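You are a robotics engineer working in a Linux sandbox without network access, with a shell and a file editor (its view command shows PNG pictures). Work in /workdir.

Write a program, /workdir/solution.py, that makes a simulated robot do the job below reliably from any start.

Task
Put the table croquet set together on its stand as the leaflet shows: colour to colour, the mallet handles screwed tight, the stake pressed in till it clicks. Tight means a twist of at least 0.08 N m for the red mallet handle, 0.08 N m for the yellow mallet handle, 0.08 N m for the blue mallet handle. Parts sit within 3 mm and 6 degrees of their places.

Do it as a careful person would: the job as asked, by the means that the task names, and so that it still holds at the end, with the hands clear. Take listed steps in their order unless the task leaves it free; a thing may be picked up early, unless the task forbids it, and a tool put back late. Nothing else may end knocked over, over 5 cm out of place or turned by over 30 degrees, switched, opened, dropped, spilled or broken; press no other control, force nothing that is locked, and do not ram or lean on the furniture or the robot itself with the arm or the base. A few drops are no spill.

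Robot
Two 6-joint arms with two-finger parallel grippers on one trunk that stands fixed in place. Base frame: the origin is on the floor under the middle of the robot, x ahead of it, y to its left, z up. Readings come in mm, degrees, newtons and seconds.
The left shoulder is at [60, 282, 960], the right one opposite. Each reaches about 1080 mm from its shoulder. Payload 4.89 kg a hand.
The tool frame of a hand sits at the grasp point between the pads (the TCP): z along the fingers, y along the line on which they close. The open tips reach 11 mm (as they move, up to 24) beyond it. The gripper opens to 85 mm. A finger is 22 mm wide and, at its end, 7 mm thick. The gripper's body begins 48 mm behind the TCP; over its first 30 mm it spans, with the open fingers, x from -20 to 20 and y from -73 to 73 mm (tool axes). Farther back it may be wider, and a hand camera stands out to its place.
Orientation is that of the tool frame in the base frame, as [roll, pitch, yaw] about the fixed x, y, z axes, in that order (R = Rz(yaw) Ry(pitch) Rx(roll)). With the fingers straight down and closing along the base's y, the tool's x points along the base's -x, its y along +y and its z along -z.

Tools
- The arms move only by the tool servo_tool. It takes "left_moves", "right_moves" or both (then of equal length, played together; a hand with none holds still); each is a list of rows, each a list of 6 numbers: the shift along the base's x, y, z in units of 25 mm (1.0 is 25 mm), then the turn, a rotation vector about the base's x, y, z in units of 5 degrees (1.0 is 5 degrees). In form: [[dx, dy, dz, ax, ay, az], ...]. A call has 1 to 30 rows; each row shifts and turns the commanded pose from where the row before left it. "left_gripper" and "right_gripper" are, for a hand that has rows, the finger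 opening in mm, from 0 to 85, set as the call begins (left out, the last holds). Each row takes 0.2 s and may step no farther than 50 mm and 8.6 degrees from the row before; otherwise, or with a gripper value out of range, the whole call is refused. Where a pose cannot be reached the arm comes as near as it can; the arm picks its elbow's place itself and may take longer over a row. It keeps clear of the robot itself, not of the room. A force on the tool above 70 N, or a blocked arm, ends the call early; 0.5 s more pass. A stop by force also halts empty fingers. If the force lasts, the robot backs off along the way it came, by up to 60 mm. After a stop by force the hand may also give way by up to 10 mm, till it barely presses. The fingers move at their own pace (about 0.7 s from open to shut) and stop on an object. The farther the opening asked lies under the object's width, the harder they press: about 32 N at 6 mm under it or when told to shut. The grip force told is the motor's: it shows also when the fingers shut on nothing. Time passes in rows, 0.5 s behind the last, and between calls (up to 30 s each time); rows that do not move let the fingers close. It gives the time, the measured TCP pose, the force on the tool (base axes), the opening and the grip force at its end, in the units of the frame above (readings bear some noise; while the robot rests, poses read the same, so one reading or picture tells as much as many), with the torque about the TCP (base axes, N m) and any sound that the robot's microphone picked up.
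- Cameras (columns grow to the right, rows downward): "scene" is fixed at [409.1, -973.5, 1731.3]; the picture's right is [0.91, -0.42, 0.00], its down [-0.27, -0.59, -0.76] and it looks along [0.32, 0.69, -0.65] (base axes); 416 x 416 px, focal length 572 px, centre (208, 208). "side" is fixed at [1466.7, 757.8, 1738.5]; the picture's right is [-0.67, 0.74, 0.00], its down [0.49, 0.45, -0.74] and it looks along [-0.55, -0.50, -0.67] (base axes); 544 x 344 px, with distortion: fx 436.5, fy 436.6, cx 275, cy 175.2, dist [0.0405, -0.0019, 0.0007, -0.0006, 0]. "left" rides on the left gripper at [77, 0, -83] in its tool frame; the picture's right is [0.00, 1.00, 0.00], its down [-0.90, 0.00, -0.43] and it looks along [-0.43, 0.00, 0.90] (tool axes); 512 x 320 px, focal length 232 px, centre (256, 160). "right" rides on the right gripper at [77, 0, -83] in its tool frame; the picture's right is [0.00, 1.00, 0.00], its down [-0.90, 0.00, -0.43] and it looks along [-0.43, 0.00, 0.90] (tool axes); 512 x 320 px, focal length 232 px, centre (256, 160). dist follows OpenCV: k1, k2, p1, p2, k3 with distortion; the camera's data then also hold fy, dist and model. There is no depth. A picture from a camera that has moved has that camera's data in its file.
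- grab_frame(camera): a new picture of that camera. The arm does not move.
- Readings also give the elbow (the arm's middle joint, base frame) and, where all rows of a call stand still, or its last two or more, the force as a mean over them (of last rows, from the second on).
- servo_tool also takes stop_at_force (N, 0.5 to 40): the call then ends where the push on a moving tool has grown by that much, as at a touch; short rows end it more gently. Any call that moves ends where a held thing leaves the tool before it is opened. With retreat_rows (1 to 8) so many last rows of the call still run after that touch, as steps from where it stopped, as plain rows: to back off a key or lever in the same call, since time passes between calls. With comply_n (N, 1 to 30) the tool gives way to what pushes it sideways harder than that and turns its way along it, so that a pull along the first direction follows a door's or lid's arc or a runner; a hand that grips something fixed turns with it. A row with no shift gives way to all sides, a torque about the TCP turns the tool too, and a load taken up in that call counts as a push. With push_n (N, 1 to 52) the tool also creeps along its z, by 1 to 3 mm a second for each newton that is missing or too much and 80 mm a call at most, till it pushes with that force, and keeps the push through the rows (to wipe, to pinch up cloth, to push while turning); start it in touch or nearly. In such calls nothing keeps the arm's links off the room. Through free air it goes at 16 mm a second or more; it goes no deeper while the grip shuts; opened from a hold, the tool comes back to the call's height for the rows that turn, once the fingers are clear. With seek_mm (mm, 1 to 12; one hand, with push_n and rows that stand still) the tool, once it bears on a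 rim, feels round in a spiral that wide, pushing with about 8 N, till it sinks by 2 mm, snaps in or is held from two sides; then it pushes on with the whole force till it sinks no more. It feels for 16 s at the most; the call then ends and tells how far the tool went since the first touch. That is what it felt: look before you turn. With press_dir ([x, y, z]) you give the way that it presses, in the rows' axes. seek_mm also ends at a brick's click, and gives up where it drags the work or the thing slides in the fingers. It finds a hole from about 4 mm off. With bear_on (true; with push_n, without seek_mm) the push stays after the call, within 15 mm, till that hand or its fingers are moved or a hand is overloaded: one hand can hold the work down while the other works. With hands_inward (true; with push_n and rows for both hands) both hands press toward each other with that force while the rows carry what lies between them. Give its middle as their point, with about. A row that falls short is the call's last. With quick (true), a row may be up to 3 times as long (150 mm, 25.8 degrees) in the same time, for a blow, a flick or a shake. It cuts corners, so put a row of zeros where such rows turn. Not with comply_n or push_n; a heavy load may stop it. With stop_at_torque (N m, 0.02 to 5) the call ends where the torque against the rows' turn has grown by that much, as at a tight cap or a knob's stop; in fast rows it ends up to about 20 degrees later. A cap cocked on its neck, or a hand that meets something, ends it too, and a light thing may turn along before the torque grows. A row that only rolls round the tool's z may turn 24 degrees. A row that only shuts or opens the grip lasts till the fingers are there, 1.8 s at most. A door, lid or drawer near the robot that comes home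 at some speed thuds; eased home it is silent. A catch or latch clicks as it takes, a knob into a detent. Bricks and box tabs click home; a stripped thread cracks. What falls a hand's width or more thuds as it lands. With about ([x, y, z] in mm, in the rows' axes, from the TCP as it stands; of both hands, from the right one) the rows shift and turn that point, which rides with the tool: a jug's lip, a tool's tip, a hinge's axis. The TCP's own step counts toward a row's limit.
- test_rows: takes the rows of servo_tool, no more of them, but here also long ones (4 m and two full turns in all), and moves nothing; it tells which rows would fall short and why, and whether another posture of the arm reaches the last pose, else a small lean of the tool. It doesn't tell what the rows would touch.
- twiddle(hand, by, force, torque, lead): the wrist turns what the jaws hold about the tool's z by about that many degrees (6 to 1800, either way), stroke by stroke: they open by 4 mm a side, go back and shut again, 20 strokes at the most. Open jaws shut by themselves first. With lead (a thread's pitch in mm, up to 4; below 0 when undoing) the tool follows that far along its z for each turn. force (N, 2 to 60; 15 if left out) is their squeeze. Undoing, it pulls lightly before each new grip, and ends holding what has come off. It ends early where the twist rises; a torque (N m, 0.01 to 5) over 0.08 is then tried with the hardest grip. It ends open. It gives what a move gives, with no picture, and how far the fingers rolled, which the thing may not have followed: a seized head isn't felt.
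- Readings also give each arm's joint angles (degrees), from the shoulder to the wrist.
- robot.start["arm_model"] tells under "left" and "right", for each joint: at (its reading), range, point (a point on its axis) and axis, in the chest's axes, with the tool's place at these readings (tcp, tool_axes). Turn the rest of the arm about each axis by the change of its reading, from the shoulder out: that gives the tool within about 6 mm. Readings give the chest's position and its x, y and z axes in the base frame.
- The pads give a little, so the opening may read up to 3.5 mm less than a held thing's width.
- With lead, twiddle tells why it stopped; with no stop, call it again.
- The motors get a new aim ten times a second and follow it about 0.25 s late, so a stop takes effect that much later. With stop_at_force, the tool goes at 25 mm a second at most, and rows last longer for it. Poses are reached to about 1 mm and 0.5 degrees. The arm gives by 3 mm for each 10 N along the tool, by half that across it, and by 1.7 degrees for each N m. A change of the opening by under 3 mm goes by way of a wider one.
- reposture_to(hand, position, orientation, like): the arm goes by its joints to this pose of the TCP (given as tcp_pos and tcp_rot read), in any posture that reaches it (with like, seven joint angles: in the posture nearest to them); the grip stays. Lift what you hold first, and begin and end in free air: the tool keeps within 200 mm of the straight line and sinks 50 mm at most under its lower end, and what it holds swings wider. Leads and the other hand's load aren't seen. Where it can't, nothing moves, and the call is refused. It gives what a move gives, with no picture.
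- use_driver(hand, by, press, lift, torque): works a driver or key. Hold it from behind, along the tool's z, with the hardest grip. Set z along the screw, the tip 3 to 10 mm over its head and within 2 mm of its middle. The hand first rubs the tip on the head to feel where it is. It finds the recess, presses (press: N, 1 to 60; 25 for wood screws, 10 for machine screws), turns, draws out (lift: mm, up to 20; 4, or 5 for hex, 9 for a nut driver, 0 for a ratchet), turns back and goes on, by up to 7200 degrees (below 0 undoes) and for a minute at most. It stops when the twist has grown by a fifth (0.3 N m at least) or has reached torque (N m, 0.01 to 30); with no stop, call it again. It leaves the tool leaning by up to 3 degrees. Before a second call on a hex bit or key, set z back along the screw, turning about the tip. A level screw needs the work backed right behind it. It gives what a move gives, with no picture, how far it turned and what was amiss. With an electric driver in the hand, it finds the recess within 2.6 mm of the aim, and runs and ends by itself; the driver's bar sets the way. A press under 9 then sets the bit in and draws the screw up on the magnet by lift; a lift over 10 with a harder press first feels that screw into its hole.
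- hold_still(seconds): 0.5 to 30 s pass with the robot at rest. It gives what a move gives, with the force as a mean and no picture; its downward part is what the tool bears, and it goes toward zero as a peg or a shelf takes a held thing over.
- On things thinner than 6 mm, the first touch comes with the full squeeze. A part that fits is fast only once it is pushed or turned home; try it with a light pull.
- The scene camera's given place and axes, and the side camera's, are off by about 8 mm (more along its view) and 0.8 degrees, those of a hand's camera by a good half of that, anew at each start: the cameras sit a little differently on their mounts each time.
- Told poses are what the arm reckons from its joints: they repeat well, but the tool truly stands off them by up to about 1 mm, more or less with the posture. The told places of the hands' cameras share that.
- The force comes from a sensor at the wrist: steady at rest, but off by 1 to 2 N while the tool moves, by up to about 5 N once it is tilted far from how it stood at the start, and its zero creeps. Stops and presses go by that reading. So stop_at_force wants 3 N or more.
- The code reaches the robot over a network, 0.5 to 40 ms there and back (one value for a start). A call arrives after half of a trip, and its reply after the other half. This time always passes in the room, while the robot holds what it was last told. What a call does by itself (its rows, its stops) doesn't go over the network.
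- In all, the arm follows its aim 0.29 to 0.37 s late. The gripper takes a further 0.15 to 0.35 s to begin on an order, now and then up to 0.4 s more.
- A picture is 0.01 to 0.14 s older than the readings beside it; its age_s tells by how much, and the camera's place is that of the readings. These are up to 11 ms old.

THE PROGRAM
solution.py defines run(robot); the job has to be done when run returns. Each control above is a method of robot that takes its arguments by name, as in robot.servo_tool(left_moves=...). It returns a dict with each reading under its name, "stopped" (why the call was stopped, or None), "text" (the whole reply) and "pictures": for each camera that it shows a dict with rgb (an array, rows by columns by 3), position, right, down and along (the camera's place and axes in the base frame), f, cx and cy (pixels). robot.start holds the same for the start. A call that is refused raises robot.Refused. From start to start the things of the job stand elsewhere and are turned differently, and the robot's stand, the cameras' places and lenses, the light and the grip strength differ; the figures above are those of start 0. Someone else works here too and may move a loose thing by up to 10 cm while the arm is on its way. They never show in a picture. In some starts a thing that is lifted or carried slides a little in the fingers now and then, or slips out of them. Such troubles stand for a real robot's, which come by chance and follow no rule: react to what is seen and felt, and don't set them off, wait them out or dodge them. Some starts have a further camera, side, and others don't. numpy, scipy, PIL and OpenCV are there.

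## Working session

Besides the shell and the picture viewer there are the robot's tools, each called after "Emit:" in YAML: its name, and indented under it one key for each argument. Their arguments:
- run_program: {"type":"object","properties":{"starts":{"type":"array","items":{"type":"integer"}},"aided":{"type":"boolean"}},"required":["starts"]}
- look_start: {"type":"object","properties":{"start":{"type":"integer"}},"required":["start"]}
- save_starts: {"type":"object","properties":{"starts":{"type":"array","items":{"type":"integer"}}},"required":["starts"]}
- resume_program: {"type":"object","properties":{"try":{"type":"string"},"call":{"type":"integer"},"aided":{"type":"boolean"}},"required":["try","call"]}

Start 0 reads:
t: 0.0
left_tcp_pos: [545.4, 287.4, 1054.1]
left_tcp_rot: [180.0, -0.1, -180.0]
left_force: [0.0, 0.0, 0.0]
left_moment: [0.0, 0.0, 0.0]
left_opening: 85.2
left_finger_force: 0.1
left_joint angles: [-0.2, 0.5, 0.0, 102.6, 103.0, 90.0, -0.1]
left_elbow: [63.0, 412.9, 1384.8]
right_tcp_pos: [531.7, -177.6, 1130.5]
right_tcp_rot: [180.0, 0.0, 180.0]
right_force: [0.0, 0.0, 0.0]
right_moment: [0.0, 0.0, 0.0]
right_opening: 85.2
right_finger_force: 0.0
right_joint angles: [12.6, 2.9, 0.0, 88.9, 91.8, 90.0, 12.6]
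right_elbow: [79.1, -409.0, 1384.1]
chest position: [-0.1, -0.1, 960.0]
chest axes: [[1.0, 0.0, 0.0], [0.0, 1.0, 0.0], [0.0, 0.0, 1.0]]
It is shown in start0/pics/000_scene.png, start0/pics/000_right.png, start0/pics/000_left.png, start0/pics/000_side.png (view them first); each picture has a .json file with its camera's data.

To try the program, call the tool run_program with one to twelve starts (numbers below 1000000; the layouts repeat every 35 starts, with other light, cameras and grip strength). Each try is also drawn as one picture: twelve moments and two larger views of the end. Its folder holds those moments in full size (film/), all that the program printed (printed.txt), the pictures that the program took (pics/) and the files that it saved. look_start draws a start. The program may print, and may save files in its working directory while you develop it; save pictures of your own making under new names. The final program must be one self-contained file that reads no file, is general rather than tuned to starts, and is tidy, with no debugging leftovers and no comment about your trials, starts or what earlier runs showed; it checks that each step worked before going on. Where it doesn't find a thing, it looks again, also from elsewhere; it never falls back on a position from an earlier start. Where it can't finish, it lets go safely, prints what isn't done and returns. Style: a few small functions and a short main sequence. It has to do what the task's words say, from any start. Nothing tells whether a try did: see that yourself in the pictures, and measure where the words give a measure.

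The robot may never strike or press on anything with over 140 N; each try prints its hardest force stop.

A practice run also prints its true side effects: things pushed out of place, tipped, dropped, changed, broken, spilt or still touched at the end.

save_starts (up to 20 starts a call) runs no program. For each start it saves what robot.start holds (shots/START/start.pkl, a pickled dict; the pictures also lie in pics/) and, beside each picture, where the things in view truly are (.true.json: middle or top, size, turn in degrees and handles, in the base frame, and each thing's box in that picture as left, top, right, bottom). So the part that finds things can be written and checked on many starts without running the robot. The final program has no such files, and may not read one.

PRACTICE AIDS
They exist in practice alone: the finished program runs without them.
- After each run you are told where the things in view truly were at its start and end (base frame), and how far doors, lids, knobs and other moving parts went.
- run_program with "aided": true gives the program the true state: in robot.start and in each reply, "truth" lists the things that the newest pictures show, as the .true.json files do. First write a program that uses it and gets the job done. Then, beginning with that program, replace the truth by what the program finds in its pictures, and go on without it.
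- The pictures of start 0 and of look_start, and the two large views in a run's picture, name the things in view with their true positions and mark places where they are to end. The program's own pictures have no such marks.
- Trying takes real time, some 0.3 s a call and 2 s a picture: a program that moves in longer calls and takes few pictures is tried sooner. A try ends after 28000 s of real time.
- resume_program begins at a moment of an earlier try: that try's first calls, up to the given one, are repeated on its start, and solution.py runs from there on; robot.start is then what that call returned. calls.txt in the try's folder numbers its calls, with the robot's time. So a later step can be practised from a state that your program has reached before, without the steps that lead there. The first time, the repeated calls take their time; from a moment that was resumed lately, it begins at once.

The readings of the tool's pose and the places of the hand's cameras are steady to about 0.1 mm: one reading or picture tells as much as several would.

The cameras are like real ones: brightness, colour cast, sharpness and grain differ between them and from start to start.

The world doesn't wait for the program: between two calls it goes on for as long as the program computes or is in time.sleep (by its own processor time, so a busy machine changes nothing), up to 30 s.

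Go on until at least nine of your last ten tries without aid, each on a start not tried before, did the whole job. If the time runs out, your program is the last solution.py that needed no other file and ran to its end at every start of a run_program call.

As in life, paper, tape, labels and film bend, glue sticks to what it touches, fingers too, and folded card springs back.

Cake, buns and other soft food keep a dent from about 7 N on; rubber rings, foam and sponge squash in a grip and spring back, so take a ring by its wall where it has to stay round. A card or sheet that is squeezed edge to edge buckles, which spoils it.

```bash
cd /workdir; ls -laR . | head -50; cat start0/pics/*.json; nproc; free -g; python3 -V
```

```text
.:
total 16
drwxr-xr-x  4 agent agent 4096 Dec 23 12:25 .
drwxr-xr-x 22 root  root  4096 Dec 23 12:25 ..
drwxr-xr-x  2 agent agent 4096 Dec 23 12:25 pics
drwxr-xr-x  3 agent agent 4096 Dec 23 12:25 start0

./pics:
total 8
drwxr-xr-x 2 agent agent 4096 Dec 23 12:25 .
drwxr-xr-x 4 agent agent 4096 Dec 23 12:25 ..

./start0:
total 12
drwxr-xr-x 3 agent agent 4096 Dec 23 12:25 .
drwxr-xr-x 4 agent agent 4096 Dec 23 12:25 ..
drwxr-xr-x 2 agent agent 4096 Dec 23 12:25 pics

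./start0/pics:
total 1316
drwxr-xr-x 2 agent agent   4096 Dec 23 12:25 .
drwxr-xr-x 3 agent agent   4096 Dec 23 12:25 ..
-rw-r--r-- 1 agent agent    195 Jan  1  1970 000_left.json
-rw-r--r-- 1 agent agent 278501 Jan  1  1970 000_left.png
-rw-r--r-- 1 agent agent    196 Jan  1  1970 000_right.json
-rw-r--r-- 1 agent agent 309139 Jan  1  1970 000_right.png
-rw-r--r-- 1 agent agent    197 Jan  1  1970 000_scene.json
-rw-r--r-- 1 agent agent 354773 Jan  1  1970 000_scene.png
-rw-r--r-- 1 agent agent    276 Jan  1  1970 000_side.json
-rw-r--r-- 1 agent agent 376116 Jan  1  1970 000_side.png
{"position": [468.6, 287.2, 1137.2], "right": [0.0006, 1.0, -0.0003], "down": [0.9032, -0.0005, 0.4293], "along": [0.4293, -0.0006, -0.9032], "f": 232.3, "cx": 256.0, "cy": 160.0, "age_s": 0.107}{"position": [454.8, -177.0, 1214.1], "right": [0.0013, 1.0, -0.0001], "down": [0.9026, -0.0011, 0.4306], "along": [0.4306, -0.0006, -0.9026], "f": 232.3, "cx": 256.0, "cy": 160.0, "age_s": 0.107}{"position": [409.1, -973.5, 1731.3], "right": [0.9083, -0.4183, 0.0], "down": [-0.2707, -0.5878, -0.7623], "along": [0.3189, 0.6924, -0.6472], "f": 571.5, "cx": 208.0, "cy": 208.0, "age_s": 0.106}{"position": [1466.7, 757.8, 1738.5], "right": [-0.6725, 0.7401, 0.0], "down": [0.4948, 0.4496, -0.7437], "along": [-0.5504, -0.5001, -0.6685], "f": 436.5, "cx": 275.0, "cy": 175.2, "fy": 436.6, "dist": [0.0405, -0.0019, 0.0007, -0.0006, 0], "model": "radial", "age_s": 0.108}2
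               total        used        free      shared  buff/cache   available
Mem:               3           0           3           0           0           3
Swap:              0           0           0
Python 3.13.15
```

View /workdir/start0/pics/000_scene.png

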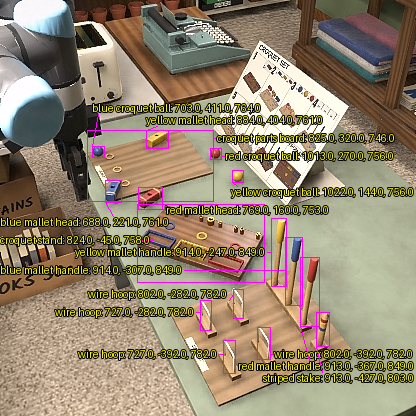

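View /workdir/start0/pics/000_right.png

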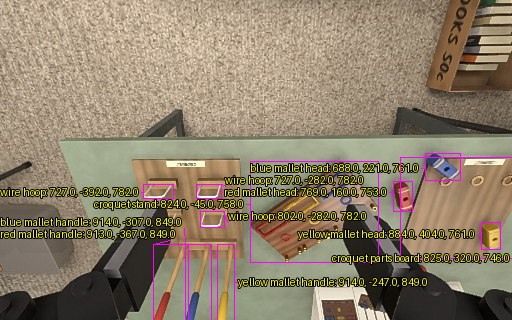

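View /workdir/start0/pics/000_left.png

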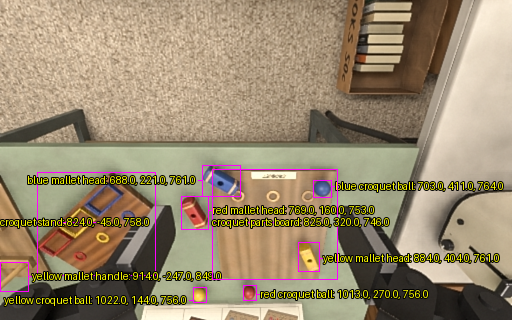

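View /workdir/start0/pics/000_side.png

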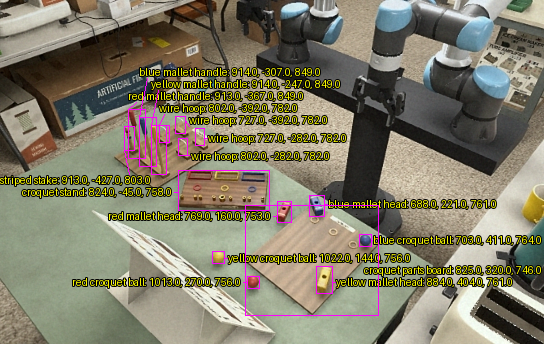

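Emit:
save_starts:
  starts: [0,1,2,3,4,5,6,7,8,9,10,11,12,13,14,15,16,17,18,19]

```text
shots/0: start.pkl, pics/000_scene.true.json, pics/000_right.true.json, pics/000_left.true.json, pics/000_side.true.json
shots/1: start.pkl, pics/000_scene.true.json, pics/000_right.true.json, pics/000_left.true.json, pics/000_side.true.json
shots/2: start.pkl, pics/000_scene.true.json, pics/000_right.true.json, pics/000_left.true.json, pics/000_side.true.json
shots/3: start.pkl, pics/000_scene.true.json, pics/000_right.true.json, pics/000_left.true.json, pics/000_side.true.json
shots/4: start.pkl, pics/000_scene.true.json, pics/000_right.true.json, pics/000_left.true.json, pics/000_side.true.json
shots/5: start.pkl, pics/000_scene.true.json, pics/000_right.true.json, pics/000_left.true.json, pics/000_side.true.json
shots/6: start.pkl, pics/000_scene.true.json, pics/000_right.true.json, pics/000_left.true.json, pics/000_side.true.json
shots/7: start.pkl, pics/000_scene.true.json, pics/000_right.true.json, pics/000_left.true.json, pics/000_side.true.json
shots/8: start.pkl, pics/000_scene.true.json, pics/000_right.true.json, pics/000_left.true.json, pics/000_side.true.json
shots/9: start.pkl, pics/000_scene.true.json, pics/000_right.true.json, pics/000_left.true.json, pics/000_side.true.json
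shots/10: start.pkl, pics/000_scene.true.json, pics/000_right.true.json, pics/000_left.true.json, pics/000_side.true.json
shots/11: start.pkl, pics/000_scene.true.json, pics/000_right.true.json, pics/000_left.true.json, pics/000_side.true.json
shots/12: start.pkl, pics/000_scene.true.json, pics/000_right.true.json, pics/000_left.true.json, pics/000_side.true.json
shots/13: start.pkl, pics/000_scene.true.json, pics/000_right.true.json, pics/000_left.true.json, pics/000_side.true.json
shots/14: start.pkl, pics/000_scene.true.json, pics/000_right.true.json, pics/000_left.true.json, pics/000_side.true.json
shots/15: start.pkl, pics/000_scene.true.json, pics/000_right.true.json, pics/000_left.true.json, pics/000_side.true.json
shots/16: start.pkl, pics/000_scene.true.json, pics/000_right.true.json, pics/000_left.true.json, pics/000_side.true.json
shots/17: start.pkl, pics/000_scene.true.json, pics/000_right.true.json, pics/000_left.true.json, pics/000_side.true.json
shots/18: start.pkl, pics/000_scene.true.json, pics/000_right.true.json, pics/000_left.true.json, pics/000_side.true.json
shots/19: start.pkl, pics/000_scene.true.json, pics/000_right.true.json, pics/000_left.true.json, pics/000_side.true.json
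```

Emit:
look_start:
  start: 1

```text
t: 0.0
left_tcp_pos: [526.2, 192.2, 1114.3]
left_tcp_rot: [-179.9, 0.1, 179.9]
left_force: [0.0, 0.0, 0.0]
left_moment: [0.0, 0.0, 0.0]
left_opening: 85.1
left_finger_force: 0.0
left_joint angles: [11.0, 1.3, 0.0, 92.9, 94.3, 89.9, 11.0]
left_elbow: [68.2, 411.2, 1385.0]
right_tcp_pos: [395.4, -605.7, 1088.6]
right_tcp_rot: [180.0, 0.0, 180.0]
right_force: [0.0, 0.0, 0.0]
right_moment: [0.0, 0.0, 0.0]
right_opening: 85.1
right_finger_force: 0.1
right_joint angles: [-49.4, -18.0, 0.0, 112.9, 94.9, 90.0, -49.4]
right_elbow: [-20.0, -316.2, 1363.9]
chest position: [-0.2, -0.2, 960.1]
chest axes: [[1.0, -0.0004, 0.0], [0.0004, 1.0, 0.0], [0.0, 0.0, 1.0]]
pictures: runs/002_start1/pics/000_scene.png, runs/002_start1/pics/000_right.png, runs/002_start1/pics/000_left.png, runs/002_start1/pics/000_side.png
```

Emit:
save_starts:
  starts: [20,21,22,23,24,25,26,27,28,29,30,31,32,33,34]

```text
shots/20: start.pkl, pics/000_scene.true.json, pics/000_right.true.json, pics/000_left.true.json, pics/000_side.true.json
shots/21: start.pkl, pics/000_scene.true.json, pics/000_right.true.json, pics/000_left.true.json, pics/000_side.true.json
shots/22: start.pkl, pics/000_scene.true.json, pics/000_right.true.json, pics/000_left.true.json, pics/000_side.true.json
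shots/23: start.pkl, pics/000_scene.true.json, pics/000_right.true.json, pics/000_left.true.json, pics/000_side.true.json
shots/24: start.pkl, pics/000_scene.true.json, pics/000_right.true.json, pics/000_left.true.json, pics/000_side.true.json
shots/25: start.pkl, pics/000_scene.true.json, pics/000_right.true.json, pics/000_left.true.json, pics/000_side.true.json
shots/26: start.pkl, pics/000_scene.true.json, pics/000_right.true.json, pics/000_left.true.json, pics/000_side.true.json
shots/27: start.pkl, pics/000_scene.true.json, pics/000_right.true.json, pics/000_left.true.json, pics/000_side.true.json
shots/28: start.pkl, pics/000_scene.true.json, pics/000_right.true.json, pics/000_left.true.json, pics/000_side.true.json
shots/29: start.pkl, pics/000_scene.true.json, pics/000_right.true.json, pics/000_left.true.json, pics/000_side.true.json
shots/30: start.pkl, pics/000_scene.true.json, pics/000_right.true.json, pics/000_left.true.json, pics/000_side.true.json
shots/31: start.pkl, pics/000_scene.true.json, pics/000_right.true.json, pics/000_left.true.json, pics/000_side.true.json
shots/32: start.pkl, pics/000_scene.true.json, pics/000_right.true.json, pics/000_left.true.json, pics/000_side.true.json
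shots/33: start.pkl, pics/000_scene.true.json, pics/000_right.true.json, pics/000_left.true.json, pics/000_side.true.json
shots/34: start.pkl, pics/000_scene.true.json, pics/000_right.true.json, pics/000_left.true.json, pics/000_side.true.json
```

```bash
cd /workdir; ls -R shots/0; cat shots/0/pics/000_scene.true.json; python3 -c "
import pickle
d=pickle.load(open('shots/0/start.pkl','rb'))
for k,v in d.items():
    if k!='pictures': print(k,repr(v))
for k,v in d['pictures'].items(): print(k,{a:(b if a!='rgb' else b.shape) for a,b in v.items()})
"; pip list 2>/dev/null
```

```text
shots/0:
pics
start.pkl

shots/0/pics:
000_left.json
000_left.png
000_left.true.json
000_right.json
000_right.png
000_right.true.json
000_scene.json
000_scene.png
000_scene.true.json
000_side.json
000_side.png
000_side.true.json
{"time_s": 0.0, "things": [{"name": "croquet stand", "centre": [824.0, -45.0, 758.0], "size": [270.0, 155.0, 36.0], "yaw": 130.0, "tilt": 0, "foot_top_z": [740.0, 776.0], "box": [137, 204, 264, 282]}, {"name": "red mallet head", "centre": [769.0, 160.0, 753.0], "size": [66.0, 26.0, 26.0], "yaw": 22.0, "tilt": 0, "foot_top_z": [740.0, 766.0], "box": [138, 187, 162, 209]}, {"name": "red croquet ball", "centre": [1013.0, 270.0, 756.0], "size": [32.0, 32.0, 32.0], "yaw": 105.0, "tilt": 0, "foot_top_z": [740.0, 772.0], "box": [210, 148, 221, 159]}, {"name": "yellow mallet head", "centre": [884.0, 404.0, 761.0], "size": [66.0, 26.0, 26.0], "yaw": -156.0, "tilt": 0, "foot_top_z": [748.0, 774.0], "box": [146, 130, 168, 148]}, {"name": "yellow croquet ball", "centre": [1022.0, 144.0, 756.0], "size": [32.0, 32.0, 32.0], "yaw": 107.0, "tilt": 0, "foot_top_z": [740.0, 772.0], "box": [232, 170, 243, 182]}, {"name": "blue mallet head", "centre": [688.0, 221.0, 761.0], "size": [66.0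, 26.0, 26.0], "yaw": 56.0, "tilt": 0, "foot_top_z": [748.0, 774.0], "box": [105, 180, 121, 202]}, {"name": "blue croquet ball", "centre": [703.0, 411.0, 764.0], "size": [32.0, 32.0, 32.0], "yaw": 45.0, "tilt": 0, "foot_top_z": [748.0, 780.0], "box": [92, 146, 104, 157]}, {"name": "wire hoop", "centre": [727.0, -282.0, 782.0], "size": [45.0, 3.0, 68.0], "yaw": -90.0, "tilt": 2, "foot_top_z": [748.0, 816.0], "box": [200, 300, 211, 330]}, {"name": "wire hoop", "centre": [802.0, -282.0, 782.0], "size": [45.0, 3.0, 68.0], "yaw": -90.0, "tilt": 2, "foot_top_z": [748.0, 816.0], "box": [233, 289, 243, 318]}, {"name": "wire hoop", "centre": [727.0, -392.0, 782.0], "size": [45.0, 3.0, 68.0], "yaw": -90.0, "tilt": 2, "foot_top_z": [748.0, 816.0], "box": [223, 340, 235, 373]}, {"name": "wire hoop", "centre": [802.0, -392.0, 782.0], "size": [45.0, 3.0, 68.0], "yaw": -90.0, "tilt": 2, "foot_top_z": [748.0, 816.0], "box": [257, 327, 270, 359]}, {"name": "red mallet handle", "centre": [913.0, -367.0, 849.0], "size": [16.0, 16.0, 202.0], "yaw": -90.0, "tilt": 0, "foot_top_z": [748.0, 950.0], "box": [300, 257, 319, 326]}, {"name": "yellow mallet handle", "centre": [914.0, -247.0, 849.0], "size": [16.0, 16.0, 202.0], "yaw": -90.0, "tilt": 0, "foot_top_z": [748.0, 950.0], "box": [271, 218, 286, 286]}, {"name": "blue mallet handle", "centre": [914.0, -307.0, 849.0], "size": [16.0, 16.0, 202.0], "yaw": -90.0, "tilt": 0, "foot_top_z": [748.0, 950.0], "box": [285, 237, 302, 305]}, {"name": "striped stake", "centre": [913.0, -427.0, 803.0], "size": [14.0, 14.0, 108.0], "yaw": -90.0, "tilt": 0, "foot_top_z": [749.0, 857.0], "box": [316, 312, 329, 346]}, {"name": "croquet parts board", "centre": [825.0, 320.0, 746.0], "size": [240.0, 300.0, 12.0], "yaw": -90.0, "tilt": 0, "foot_top_z": [740.0, 752.0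], "box": [87, 130, 213, 201]}]}stopped None
text 't: 0.0\nleft_tcp_pos: [545.4, 287.4, 1054.1]\nleft_tcp_rot: [180.0, -0.1, -180.0]\nleft_force: [0.0, 0.0, 0.0]\nleft_moment: [0.0, 0.0, 0.0]\nleft_opening: 85.2\nleft_finger_force: 0.1\nleft_joint angles: [-0.2, 0.5, 0.0, 102.6, 103.0, 90.0, -0.1]\nleft_elbow: [63.0, 412.9, 1384.8]\nright_tcp_pos: [531.7, -177.6, 1130.5]\nright_tcp_rot: [180.0, 0.0, 180.0]\nright_force: [0.0, 0.0, 0.0]\nright_moment: [0.0, 0.0, 0.0]\nright_opening: 85.2\nright_finger_force: 0.0\nright_joint angles: [12.6, 2.9, 0.0, 88.9, 91.8, 90.0, 12.6]\nright_elbow: [79.1, -409.0, 1384.1]\nchest position: [-0.1, -0.1, 960.0]\nchest axes: [[1.0, 0.0, 0.0], [0.0, 1.0, 0.0], [0.0, 0.0, 1.0]]'
t 0.0
left_tcp_pos [545.4, 287.4, 1054.1]
left_tcp_rot [180.0, -0.1, -180.0]
left_force [0.0, 0.0, 0.0]
left_moment [0.0, 0.0, 0.0]
left_opening 85.2
left_finger_force 0.1
left_joint angles [-0.2, 0.5, 0.0, 102.6, 103.0, 90.0, -0.1]
left_elbow [63.0, 412.9, 1384.8]
right_tcp_pos [531.7, -177.6, 1130.5]
right_tcp_rot [180.0, 0.0, 180.0]
right_force [0.0, 0.0, 0.0]
right_moment [0.0, 0.0, 0.0]
right_opening 85.2
right_finger_force 0.0
right_joint angles [12.6, 2.9, 0.0, 88.9, 91.8, 90.0, 12.6]
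right_elbow [79.1, -409.0, 1384.1]
chest position [-0.1, -0.1, 960.0]
chest axes [[1.0, 0.0, 0.0], [0.0, 1.0, 0.0], [0.0, 0.0, 1.0]]
arm_model {'left': {'at': [-0.17, 0.47, 0.0, 102.63, 103.04, 89.99, -0.14], 'range': [[-170.0, 170.0], [-95.0, 112.0], [0.0, 0.0], [2.0, 164.0], [-66.0, 273.0], [-170.0, 170.0], [-175.0, 175.0]], 'point': [[60.0, 420.0, 0.0], [60.4, 282.0, 0.0], [60.4, 282.0, 0.0], [63.5, 413.0, 425.0], [445.3, 414.1, 336.2], [445.7, 287.1, 336.2], [545.6, 287.4, 236.1]], 'axis': [[0.0, 0.0, -1.0], [-0.003, 1.0, 0.0], [0.0, 0.0, 0.0], [-0.003, 1.0, 0.0], [0.003, -1.0, 0.0], [1.0, 0.003, -0.001], [0.001, 0.0002, 1.0]], 'slides': [False, False, False, False, False, False, False], 'tcp': [545.4, 287.4, 94.0], 'tool_axes': [[-1.0, -0.0005, 0.001], [-0.0005, 1.0, -0.0002], [-0.001, -0.0002, -1.0]]}, 'right': {'at': [12.56, 2.87, 0.0, 88.88, 91.76, 90.0, 12.57], 'range': [[-170.0, 170.0], [-95.0, 112.0], [0.0, 0.0], [2.0, 164.0], [-66.0, 273.0], [-170.0, 170.0], [-175.0, 175.0]], 'point': [[60.0, -420.0, 0.0], [30.0, -285.3, 0.0], [30.0, -285.3, 0.0], [79.2, -408.5, 424.5], [461.7, -323.3, 412.5], [434.1, -199.4, 412.5], [531.7, -177.6, 312.6]], 'axis': [[0.0, 0.0, 1.0], [-0.2175, 0.9761, 0.0], [0.0, 0.0, 0.0], [-0.2175, 0.9761, 0.0], [0.2175, -0.9761, 0.0], [-0.9761, -0.2175, -0.0003], [0.0003, 0.0001, -1.0]], 'slides': [False, False, False, False, False, False, False], 'tcp': [531.7, -177.6, 170.5], 'tool_axes': [[-1.0, 0.0001, -0.0003], [0.0001, 1.0, 0.0001], [0.0003, 0.0001, -1.0]]}}
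scene {'position': array([ 409.1, -973.5, 1731.3]), 'right': array([ 0.9083, -0.4183,  0.    ]), 'down': array([-0.2707, -0.5878, -0.7623]), 'along': array([ 0.3189,  0.6924, -0.6472]), 'f': 571.5, 'cx': 208.0, 'cy': 208.0, 'age_s': 0.106, 'rgb': (416, 416, 3)}
right {'position': array([ 454.8, -177. , 1214.1]), 'right': array([ 1.3e-03,  1.0e+00, -1.0e-04]), 'down': array([ 0.9026, -0.0011,  0.4306]), 'along': array([ 4.306e-01, -6.000e-04, -9.026e-01]), 'f': 232.3, 'cx': 256.0, 'cy': 160.0, 'age_s': 0.107, 'rgb': (320, 512, 3)}
left {'position': array([ 468.6,  287.2, 1137.2]), 'right': array([ 6.e-04,  1.e+00, -3.e-04]), 'down': array([ 9.032e-01, -5.000e-04,  4.293e-01]), 'along': array([ 4.293e-01, -6.000e-04, -9.032e-01]), 'f': 232.3, 'cx': 256.0, 'cy': 160.0, 'age_s': 0.107, 'rgb': (320, 512, 3)}
side {'position': array([1466.7,  757.8, 1738.5]), 'right': array([-0.6725,  0.7401,  0.    ]), 'down': array([ 0.4948,  0.4496, -0.7437]), 'along': array([-0.5504, -0.5001, -0.6685]), 'f': 436.5, 'cx': 275.0, 'cy': 175.2, 'fy': 436.6, 'dist': array([ 0.0405, -0.0019,  0.0007, -0.0006,  0.    ]), 'model': 'radial', 'age_s': 0.108, 'rgb': (344, 544, 3)}
```

```bash
cd /workdir; mkdir -p dev v; python3 -c "
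import numpy,scipy,cv2,PIL; print(numpy.__version__,scipy.__version__,cv2.__version__,PIL.__version__)
import json
for s in range(35):
    d={}
    import glob
    for f in sorted(glob.glob(f'shots/{s}/pics/*.true.json')):
        for t in json.load(open(f))['things']:
            d[(t['name'],tuple(t['centre']))]=t
    print('---',s,[f.split('_')[-1][:-10] for f in sorted(glob.glob(f'shots/{s}/pics/*.true.json'))])
    if s<8:
      for k,t in sorted(d.items()): print('  ',t['name'],t['centre'],t['size'],t['yaw'],t['tilt'],t['foot_top_z'])
"
python3 -c "
from PIL import Image
im=Image.open('shots/0/pics/000_scene.png'); im.resize((1248,1248),Image.LANCZOS).save('v/a.png')
"
```

```text
2.3.5 1.16.1 4.12.0 12.3.0
--- 0 ['left', 'right', 'scene', 'side']
   blue croquet ball [703.0, 411.0, 764.0] [32.0, 32.0, 32.0] 45.0 0 [748.0, 780.0]
   blue mallet handle [914.0, -307.0, 849.0] [16.0, 16.0, 202.0] -90.0 0 [748.0, 950.0]
   blue mallet head [688.0, 221.0, 761.0] [66.0, 26.0, 26.0] 56.0 0 [748.0, 774.0]
   croquet parts board [825.0, 320.0, 746.0] [240.0, 300.0, 12.0] -90.0 0 [740.0, 752.0]
   croquet stand [824.0, -45.0, 758.0] [270.0, 155.0, 36.0] 130.0 0 [740.0, 776.0]
   red croquet ball [1013.0, 270.0, 756.0] [32.0, 32.0, 32.0] 105.0 0 [740.0, 772.0]
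   red mallet handle [913.0, -367.0, 849.0] [16.0, 16.0, 202.0] -90.0 0 [748.0, 950.0]
   red mallet head [769.0, 160.0, 753.0] [66.0, 26.0, 26.0] 22.0 0 [740.0, 766.0]
   striped stake [913.0, -427.0, 803.0] [14.0, 14.0, 108.0] -90.0 0 [749.0, 857.0]
   wire hoop [727.0, -392.0, 782.0] [45.0, 3.0, 68.0] -90.0 2 [748.0, 816.0]
   wire hoop [727.0, -282.0, 782.0] [45.0, 3.0, 68.0] -90.0 2 [748.0, 816.0]
   wire hoop [802.0, -392.0, 782.0] [45.0, 3.0, 68.0] -90.0 2 [748.0, 816.0]
   wire hoop [802.0, -282.0, 782.0] [45.0, 3.0, 68.0] -90.0 2 [748.0, 816.0]
   yellow croquet ball [1022.0, 144.0, 756.0] [32.0, 32.0, 32.0] 107.0 0 [740.0, 772.0]
   yellow mallet handle [914.0, -247.0, 849.0] [16.0, 16.0, 202.0] -90.0 0 [748.0, 950.0]
   yellow mallet head [884.0, 404.0, 761.0] [66.0, 26.0, 26.0] -156.0 0 [748.0, 774.0]
--- 1 ['left', 'right', 'scene', 'side']
   blue croquet ball [626.0, 196.0, 756.0] [32.0, 32.0, 32.0] -171.0 0 [740.0, 772.0]
   blue mallet handle [865.0, -260.0, 849.0] [16.0, 16.0, 202.0] -90.0 0 [748.0, 950.0]
   blue mallet head [936.0, 167.0, 753.0] [66.0, 26.0, 26.0] 56.0 0 [740.0, 766.0]
   croquet stand [750.0, 47.0, 758.0] [270.0, 155.0, 36.0] 85.0 0 [740.0, 776.0]
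   red croquet ball [899.0, 308.0, 764.0] [32.0, 32.0, 32.0] 102.0 0 [748.0, 780.0]
   red mallet handle [865.0, -320.0, 849.0] [16.0, 16.0, 202.0] -90.0 0 [748.0, 950.0]
   red mallet head [785.0, 426.0, 761.0] [66.0, 26.0, 26.0] -166.0 0 [748.0, 774.0]
   striped stake [865.0, -380.0, 803.0] [14.0, 14.0, 108.0] -90.0 0 [749.0, 857.0]
   wire hoop [678.0, -345.0, 782.0] [45.0, 3.0, 68.0] -90.0 2 [748.0, 816.0]
   wire hoop [679.0, -235.0, 782.0] [45.0, 3.0, 68.0] -90.0 2 [748.0, 816.0]
   wire hoop [753.0, -345.0, 782.0] [45.0, 3.0, 68.0] -90.0 2 [748.0, 816.0]
   wire hoop [754.0, -235.0, 782.0] [45.0, 3.0, 68.0] -90.0 2 [748.0, 816.0]
   yellow croquet ball [613.0, 81.0, 756.0] [32.0, 32.0, 32.0] 21.0 0 [740.0, 772.0]
   yellow mallet handle [865.0, -200.0, 849.0] [16.0, 16.0, 202.0] -90.0 0 [748.0, 950.0]
   yellow mallet head [859.0, 381.0, 761.0] [66.0, 26.0, 26.0] -176.0 0 [748.0, 774.0]
--- 2 ['left', 'right', 'scene', 'side']
   blue croquet ball [835.0, 471.0, 764.0] [32.0, 32.0, 32.0] 73.0 0 [748.0, 780.0]
   blue mallet handle [865.0, -260.0, 849.0] [16.0, 16.0, 202.0] -90.0 0 [748.0, 950.0]
   blue mallet head [680.0, 555.0, 753.0] [66.0, 26.0, 26.0] -124.0 0 [740.0, 766.0]
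   croquet parts board [775.0, 370.0, 746.0] [240.0, 300.0, 12.0] -90.0 0 [740.0, 752.0]
   croquet stand [752.0, -17.0, 758.0] [270.0, 155.0, 36.0] -14.0 0 [740.0, 776.0]
   red croquet ball [673.0, 133.0, 756.0] [32.0, 32.0, 32.0] -22.0 0 [740.0, 772.0]
   red mallet handle [865.0, -320.0, 849.0] [16.0, 16.0, 202.0] -90.0 0 [748.0, 950.0]
   red mallet head [889.0, 187.0, 753.0] [66.0, 26.0, 26.0] 45.0 0 [740.0, 766.0]
   striped stake [865.0, -380.0, 803.0] [14.0, 14.0, 108.0] -90.0 0 [749.0, 857.0]
   wire hoop [678.0, -345.0, 782.0] [45.0, 3.0, 68.0] -90.0 2 [748.0, 816.0]
   wire hoop [679.0, -235.0, 782.0] [45.0, 3.0, 68.0] -90.0 2 [748.0, 816.0]
   wire hoop [753.0, -345.0, 782.0] [45.0, 3.0, 68.0] -90.0 2 [748.0, 816.0]
   wire hoop [754.0, -235.0, 782.0] [45.0, 3.0, 68.0] -90.0 2 [748.0, 816.0]
   yellow croquet ball [805.0, 145.0, 756.0] [32.0, 32.0, 32.0] -62.0 0 [740.0, 772.0]
   yellow mallet handle [865.0, -200.0, 849.0] [16.0, 16.0, 202.0] -90.0 0 [748.0, 950.0]
   yellow mallet head [770.0, 477.0, 761.0] [66.0, 26.0, 26.0] 133.0 0 [748.0, 774.0]
--- 3 ['left', 'right', 'scene', 'side']
   blue croquet ball [861.0, 233.0, 764.0] [32.0, 32.0, 32.0] 36.0 0 [748.0, 780.0]
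   blue mallet handle [865.0, -360.0, 849.0] [16.0, 16.0, 202.0] -90.0 0 [748.0, 950.0]
   blue mallet head [838.0, 51.0, 753.0] [66.0, 26.0, 26.0] -29.0 0 [740.0, 766.0]
   croquet parts board [775.0, -390.0, 751.0] [240.0, 300.0, 23.0] -90.0 0 [740.0, 763.0]
   croquet stand [773.0, -136.0, 758.0] [270.0, 155.0, 36.0] 15.0 0 [740.0, 776.0]
   red croquet ball [697.0, 16.0, 756.0] [32.0, 32.0, 32.0] 106.0 0 [740.0, 772.0]
   red mallet handle [865.0, -420.0, 849.0] [16.0, 16.0, 202.0] -90.0 0 [748.0, 950.0]
   red mallet head [845.0, 354.0, 761.0] [66.0, 26.0, 26.0] 17.0 0 [748.0, 774.0]
   striped stake [865.0, -480.0, 803.0] [14.0, 14.0, 108.0] -90.0 0 [749.0, 857.0]
   wire hoop [678.0, -445.0, 782.0] [45.0, 3.0, 68.0] -90.0 2 [748.0, 816.0]
   wire hoop [678.0, -335.0, 782.0] [45.0, 3.0, 68.0] -90.0 2 [748.0, 816.0]
   wire hoop [753.0, -445.0, 782.0] [45.0, 3.0, 68.0] -90.0 2 [748.0, 816.0]
   wire hoop [753.0, -335.0, 782.0] [45.0, 3.0, 68.0] -90.0 2 [748.0, 816.0]
   yellow croquet ball [787.0, 160.0, 764.0] [32.0, 32.0, 32.0] 106.0 0 [748.0, 780.0]
   yellow mallet handle [865.0, -300.0, 849.0] [16.0, 16.0, 202.0] -90.0 0 [748.0, 950.0]
   yellow mallet head [603.0, 200.0, 757.0] [66.0, 26.0, 26.0] 74.0 21 [740.0, 774.0]
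--- 4 ['left', 'right', 'scene', 'side']
   blue croquet ball [915.0, 154.0, 756.0] [32.0, 32.0, 32.0] -149.0 0 [740.0, 772.0]
   blue mallet handle [849.0, -255.0, 849.0] [16.0, 16.0, 202.0] -89.0 0 [748.0, 950.0]
   blue mallet head [602.0, 151.0, 753.0] [66.0, 26.0, 26.0] 79.0 0 [740.0, 766.0]
   croquet parts board [775.0, 370.0, 746.0] [240.0, 300.0, 12.0] -90.0 0 [740.0, 752.0]
   croquet stand [804.0, 2.0, 758.0] [270.0, 155.0, 36.0] 3.0 0 [740.0, 776.0]
   red croquet ball [643.0, 235.0, 756.0] [32.0, 32.0, 32.0] 42.0 0 [740.0, 772.0]
   red mallet handle [850.0, -315.0, 849.0] [16.0, 16.0, 202.0] -89.0 0 [748.0, 950.0]
   red mallet head [863.0, 255.0, 761.0] [66.0, 26.0, 26.0] 127.0 0 [748.0, 774.0]
   striped stake [851.0, -375.0, 803.0] [14.0, 14.0, 108.0] -89.0 0 [749.0, 857.0]
   wire hoop [663.0, -233.0, 782.0] [45.0, 3.0, 68.0] -89.0 2 [748.0, 816.0]
   wire hoop [664.0, -343.0, 782.0] [45.0, 3.0, 68.0] -89.0 2 [748.0, 816.0]
   wire hoop [738.0, -231.0, 782.0] [45.0, 3.0, 68.0] -89.0 2 [748.0, 816.0]
   wire hoop [739.0, -341.0, 782.0] [45.0, 3.0, 68.0] -89.0 2 [748.0, 816.0]
   yellow croquet ball [625.0, 373.0, 764.0] [32.0, 32.0, 32.0] -141.0 0 [748.0, 780.0]
   yellow mallet handle [849.0, -195.0, 849.0] [16.0, 16.0, 202.0] -89.0 0 [748.0, 950.0]
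   yellow mallet head [792.0, 148.0, 753.0] [66.0, 26.0, 26.0] -143.0 0 [740.0, 766.0]
--- 5 ['left', 'right', 'scene', 'side']
   blue croquet ball [827.0, 303.0, 764.0] [32.0, 32.0, 32.0] -4.0 0 [748.0, 780.0]
   blue mallet handle [907.0, -214.0, 849.0] [16.0, 16.0, 202.0] -93.0 0 [748.0, 950.0]
   blue mallet head [926.0, 327.0, 761.0] [66.0, 26.0, 26.0] -14.0 0 [748.0, 774.0]
   croquet stand [861.0, 96.0, 758.0] [270.0, 155.0, 36.0] 82.0 0 [740.0, 776.0]
   red croquet ball [749.0, 532.0, 764.0] [32.0, 32.0, 32.0] -110.0 0 [748.0, 780.0]
   red mallet handle [904.0, -274.0, 849.0] [16.0, 16.0, 202.0] -93.0 0 [748.0, 950.0]
   red mallet head [674.0, 565.0, 758.0] [66.0, 26.0, 26.0] 85.0 8 [740.0, 775.0]
   striped stake [902.0, -334.0, 803.0] [14.0, 14.0, 108.0] -93.0 0 [749.0, 857.0]
   wire hoop [717.0, -290.0, 782.0] [45.0, 3.0, 68.0] -93.0 2 [748.0, 816.0]
   wire hoop [722.0, -180.0, 782.0] [45.0, 3.0, 68.0] -93.0 2 [748.0, 816.0]
   wire hoop [792.0, -293.0, 782.0] [45.0, 3.0, 68.0] -93.0 2 [748.0, 816.0]
   wire hoop [797.0, -184.0, 782.0] [45.0, 3.0, 68.0] -93.0 2 [748.0, 816.0]
   yellow croquet ball [692.0, -5.0, 756.0] [32.0, 32.0, 32.0] 75.0 0 [740.0, 772.0]
   yellow mallet handle [910.0, -154.0, 849.0] [16.0, 16.0, 202.0] -93.0 0 [748.0, 950.0]
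   yellow mallet head [843.0, 488.0, 761.0] [66.0, 26.0, 26.0] -142.0 0 [748.0, 774.0]
--- 6 ['left', 'right', 'scene', 'side']
   blue croquet ball [914.0, 349.0, 764.0] [32.0, 32.0, 32.0] -109.0 0 [748.0, 780.0]
   blue mallet handle [865.0, -310.0, 849.0] [16.0, 16.0, 202.0] -90.0 0 [748.0, 950.0]
   blue mallet head [681.0, 464.0, 758.0] [66.0, 26.0, 26.0] -101.0 8 [740.0, 776.0]
   croquet parts board [775.0, -340.0, 751.0] [240.0, 300.0, 23.0] -90.0 0 [740.0, 763.0]
   croquet stand [697.0, -27.0, 758.0] [270.0, 155.0, 36.0] -71.0 0 [740.0, 776.0]
   red croquet ball [684.0, 169.0, 756.0] [32.0, 32.0, 32.0] -159.0 0 [740.0, 772.0]
   red mallet handle [865.0, -370.0, 849.0] [16.0, 16.0, 202.0] -90.0 0 [748.0, 950.0]
   red mallet head [888.0, 133.0, 753.0] [66.0, 26.0, 26.0] -46.0 0 [740.0, 766.0]
   striped stake [865.0, -430.0, 803.0] [14.0, 14.0, 108.0] -90.0 0 [749.0, 857.0]
   wire hoop [678.0, -395.0, 782.0] [45.0, 3.0, 68.0] -90.0 2 [748.0, 816.0]
   wire hoop [679.0, -285.0, 782.0] [45.0, 3.0, 68.0] -90.0 2 [748.0, 816.0]
   wire hoop [753.0, -395.0, 782.0] [45.0, 3.0, 68.0] -90.0 2 [748.0, 816.0]
   wire hoop [754.0, -285.0, 782.0] [45.0, 3.0, 68.0] -90.0 2 [748.0, 816.0]
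   yellow croquet ball [703.0, 304.0, 764.0] [32.0, 32.0, 32.0] -5.0 0 [748.0, 780.0]
   yellow mallet handle [865.0, -250.0, 849.0] [16.0, 16.0, 202.0] -90.0 0 [748.0, 950.0]
   yellow mallet head [864.0, 310.0, 761.0] [66.0, 26.0, 26.0] 86.0 0 [748.0, 774.0]
--- 7 ['left', 'right', 'scene', 'side']
   blue croquet ball [824.0, 328.0, 764.0] [32.0, 32.0, 32.0] -95.0 0 [748.0, 780.0]
   blue mallet handle [865.0, -210.0, 849.0] [16.0, 16.0, 202.0] -90.0 0 [748.0, 950.0]
   blue mallet head [799.0, 224.0, 753.0] [66.0, 26.0, 26.0] 107.0 0 [740.0, 766.0]
   croquet parts board [775.0, 420.0, 746.0] [240.0, 300.0, 12.0] -90.0 0 [740.0, 752.0]
   croquet stand [747.0, 29.0, 758.0] [270.0, 155.0, 36.0] 150.0 0 [740.0, 776.0]
   red croquet ball [882.0, 335.0, 764.0] [32.0, 32.0, 32.0] 8.0 0 [748.0, 780.0]
   red mallet handle [865.0, -270.0, 849.0] [16.0, 16.0, 202.0] -90.0 0 [748.0, 950.0]
   red mallet head [612.0, 500.0, 759.0] [66.0, 26.0, 26.0] 149.0 10 [740.0, 778.0]
   striped stake [865.0, -330.0, 803.0] [14.0, 14.0, 108.0] -90.0 0 [749.0, 857.0]
   wire hoop [678.0, -295.0, 782.0] [45.0, 3.0, 68.0] -90.0 2 [748.0, 816.0]
   wire hoop [679.0, -185.0, 782.0] [45.0, 3.0, 68.0] -90.0 2 [748.0, 816.0]
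   wire hoop [754.0, -295.0, 782.0] [45.0, 3.0, 68.0] -90.0 2 [748.0, 816.0]
   wire hoop [754.0, -185.0, 782.0] [45.0, 3.0, 68.0] -90.0 2 [748.0, 816.0]
   yellow croquet ball [752.0, 378.0, 764.0] [32.0, 32.0, 32.0] -60.0 0 [748.0, 780.0]
   yellow mallet handle [865.0, -150.0, 849.0] [16.0, 16.0, 202.0] -90.0 0 [748.0, 950.0]
   yellow mallet head [680.0, 218.0, 753.0] [66.0, 26.0, 26.0] -63.0 0 [740.0, 766.0]
--- 8 ['left', 'right', 'scene', 'side']
--- 9 ['left', 'right', 'scene', 'side']
--- 10 ['left', 'right', 'scene', 'side']
--- 11 ['left', 'right', 'scene', 'side']
--- 12 ['left', 'right', 'scene', 'side']
--- 13 ['left', 'right', 'scene', 'side']
--- 14 ['left', 'right', 'scene', 'side']
--- 15 ['left', 'right', 'scene', 'side']
--- 16 ['left', 'right', 'scene', 'side']
--- 17 ['left', 'right', 'scene', 'side']
--- 18 ['left', 'right', 'scene', 'side']
--- 19 ['left', 'right', 'scene', 'side']
--- 20 ['left', 'right', 'scene', 'side']
--- 21 ['left', 'right', 'scene', 'side']
--- 22 ['left', 'right', 'scene', 'side']
--- 23 ['left', 'right', 'scene', 'side']
--- 24 ['left', 'right', 'scene', 'side']
--- 25 ['left', 'right', 'scene', 'side']
--- 26 ['left', 'right', 'scene', 'side']
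--- 27 ['left', 'right', 'scene', 'side']
--- 28 ['left', 'right', 'scene', 'side']
--- 29 ['left', 'right', 'scene', 'side']
--- 30 ['left', 'right', 'scene', 'side']
--- 31 ['left', 'right', 'scene', 'side']
--- 32 ['left', 'right', 'scene', 'side']
--- 33 ['left', 'right', 'scene', 'side']
--- 34 ['left', 'right', 'scene', 'side']
```

View /workdir/v/a.png

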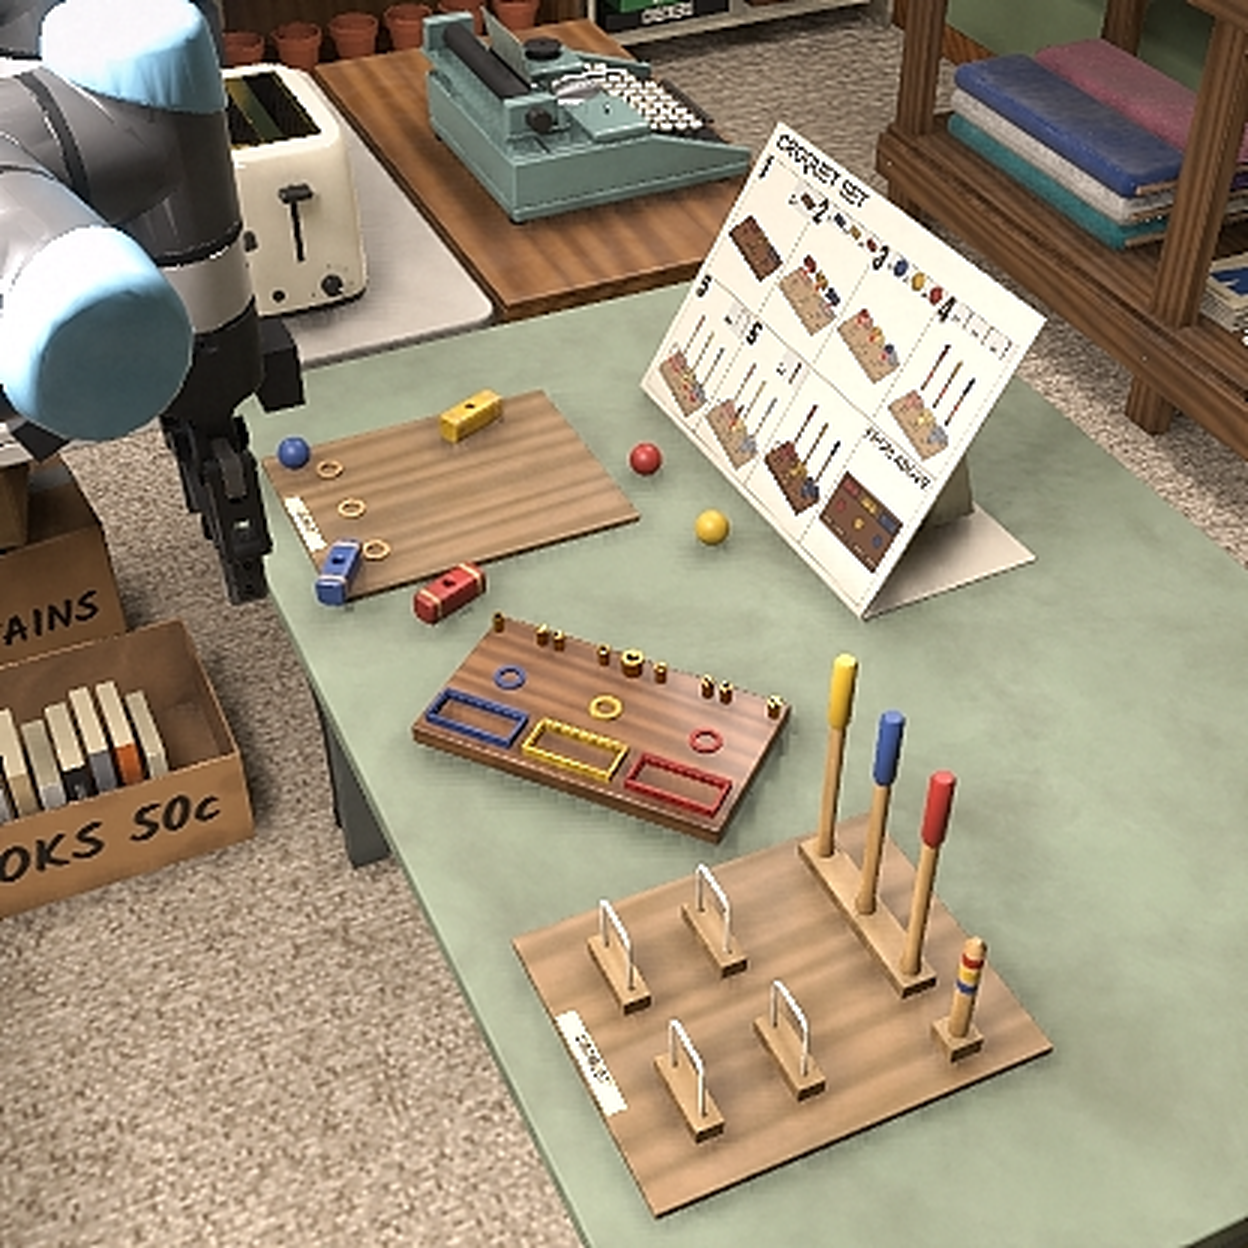

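```bash
cd /workdir; python3 -c "
from PIL import Image, ImageDraw
for k in range(3):
    W=Image.new('RGB',(416*4,416*3))
    for i in range(12):
        s=k*12+i
        if s>34: break
        im=Image.open(f'shots/{s}/pics/000_scene.png').convert('RGB'); ImageDraw.Draw(im).text((3,3),str(s)+str(im.size),fill=(255,255,0))
        W.paste(im,((i%4)*416,(i//4)*416))
    W.save(f'v/m{k}.png')
"
```

```text
(no output)
```

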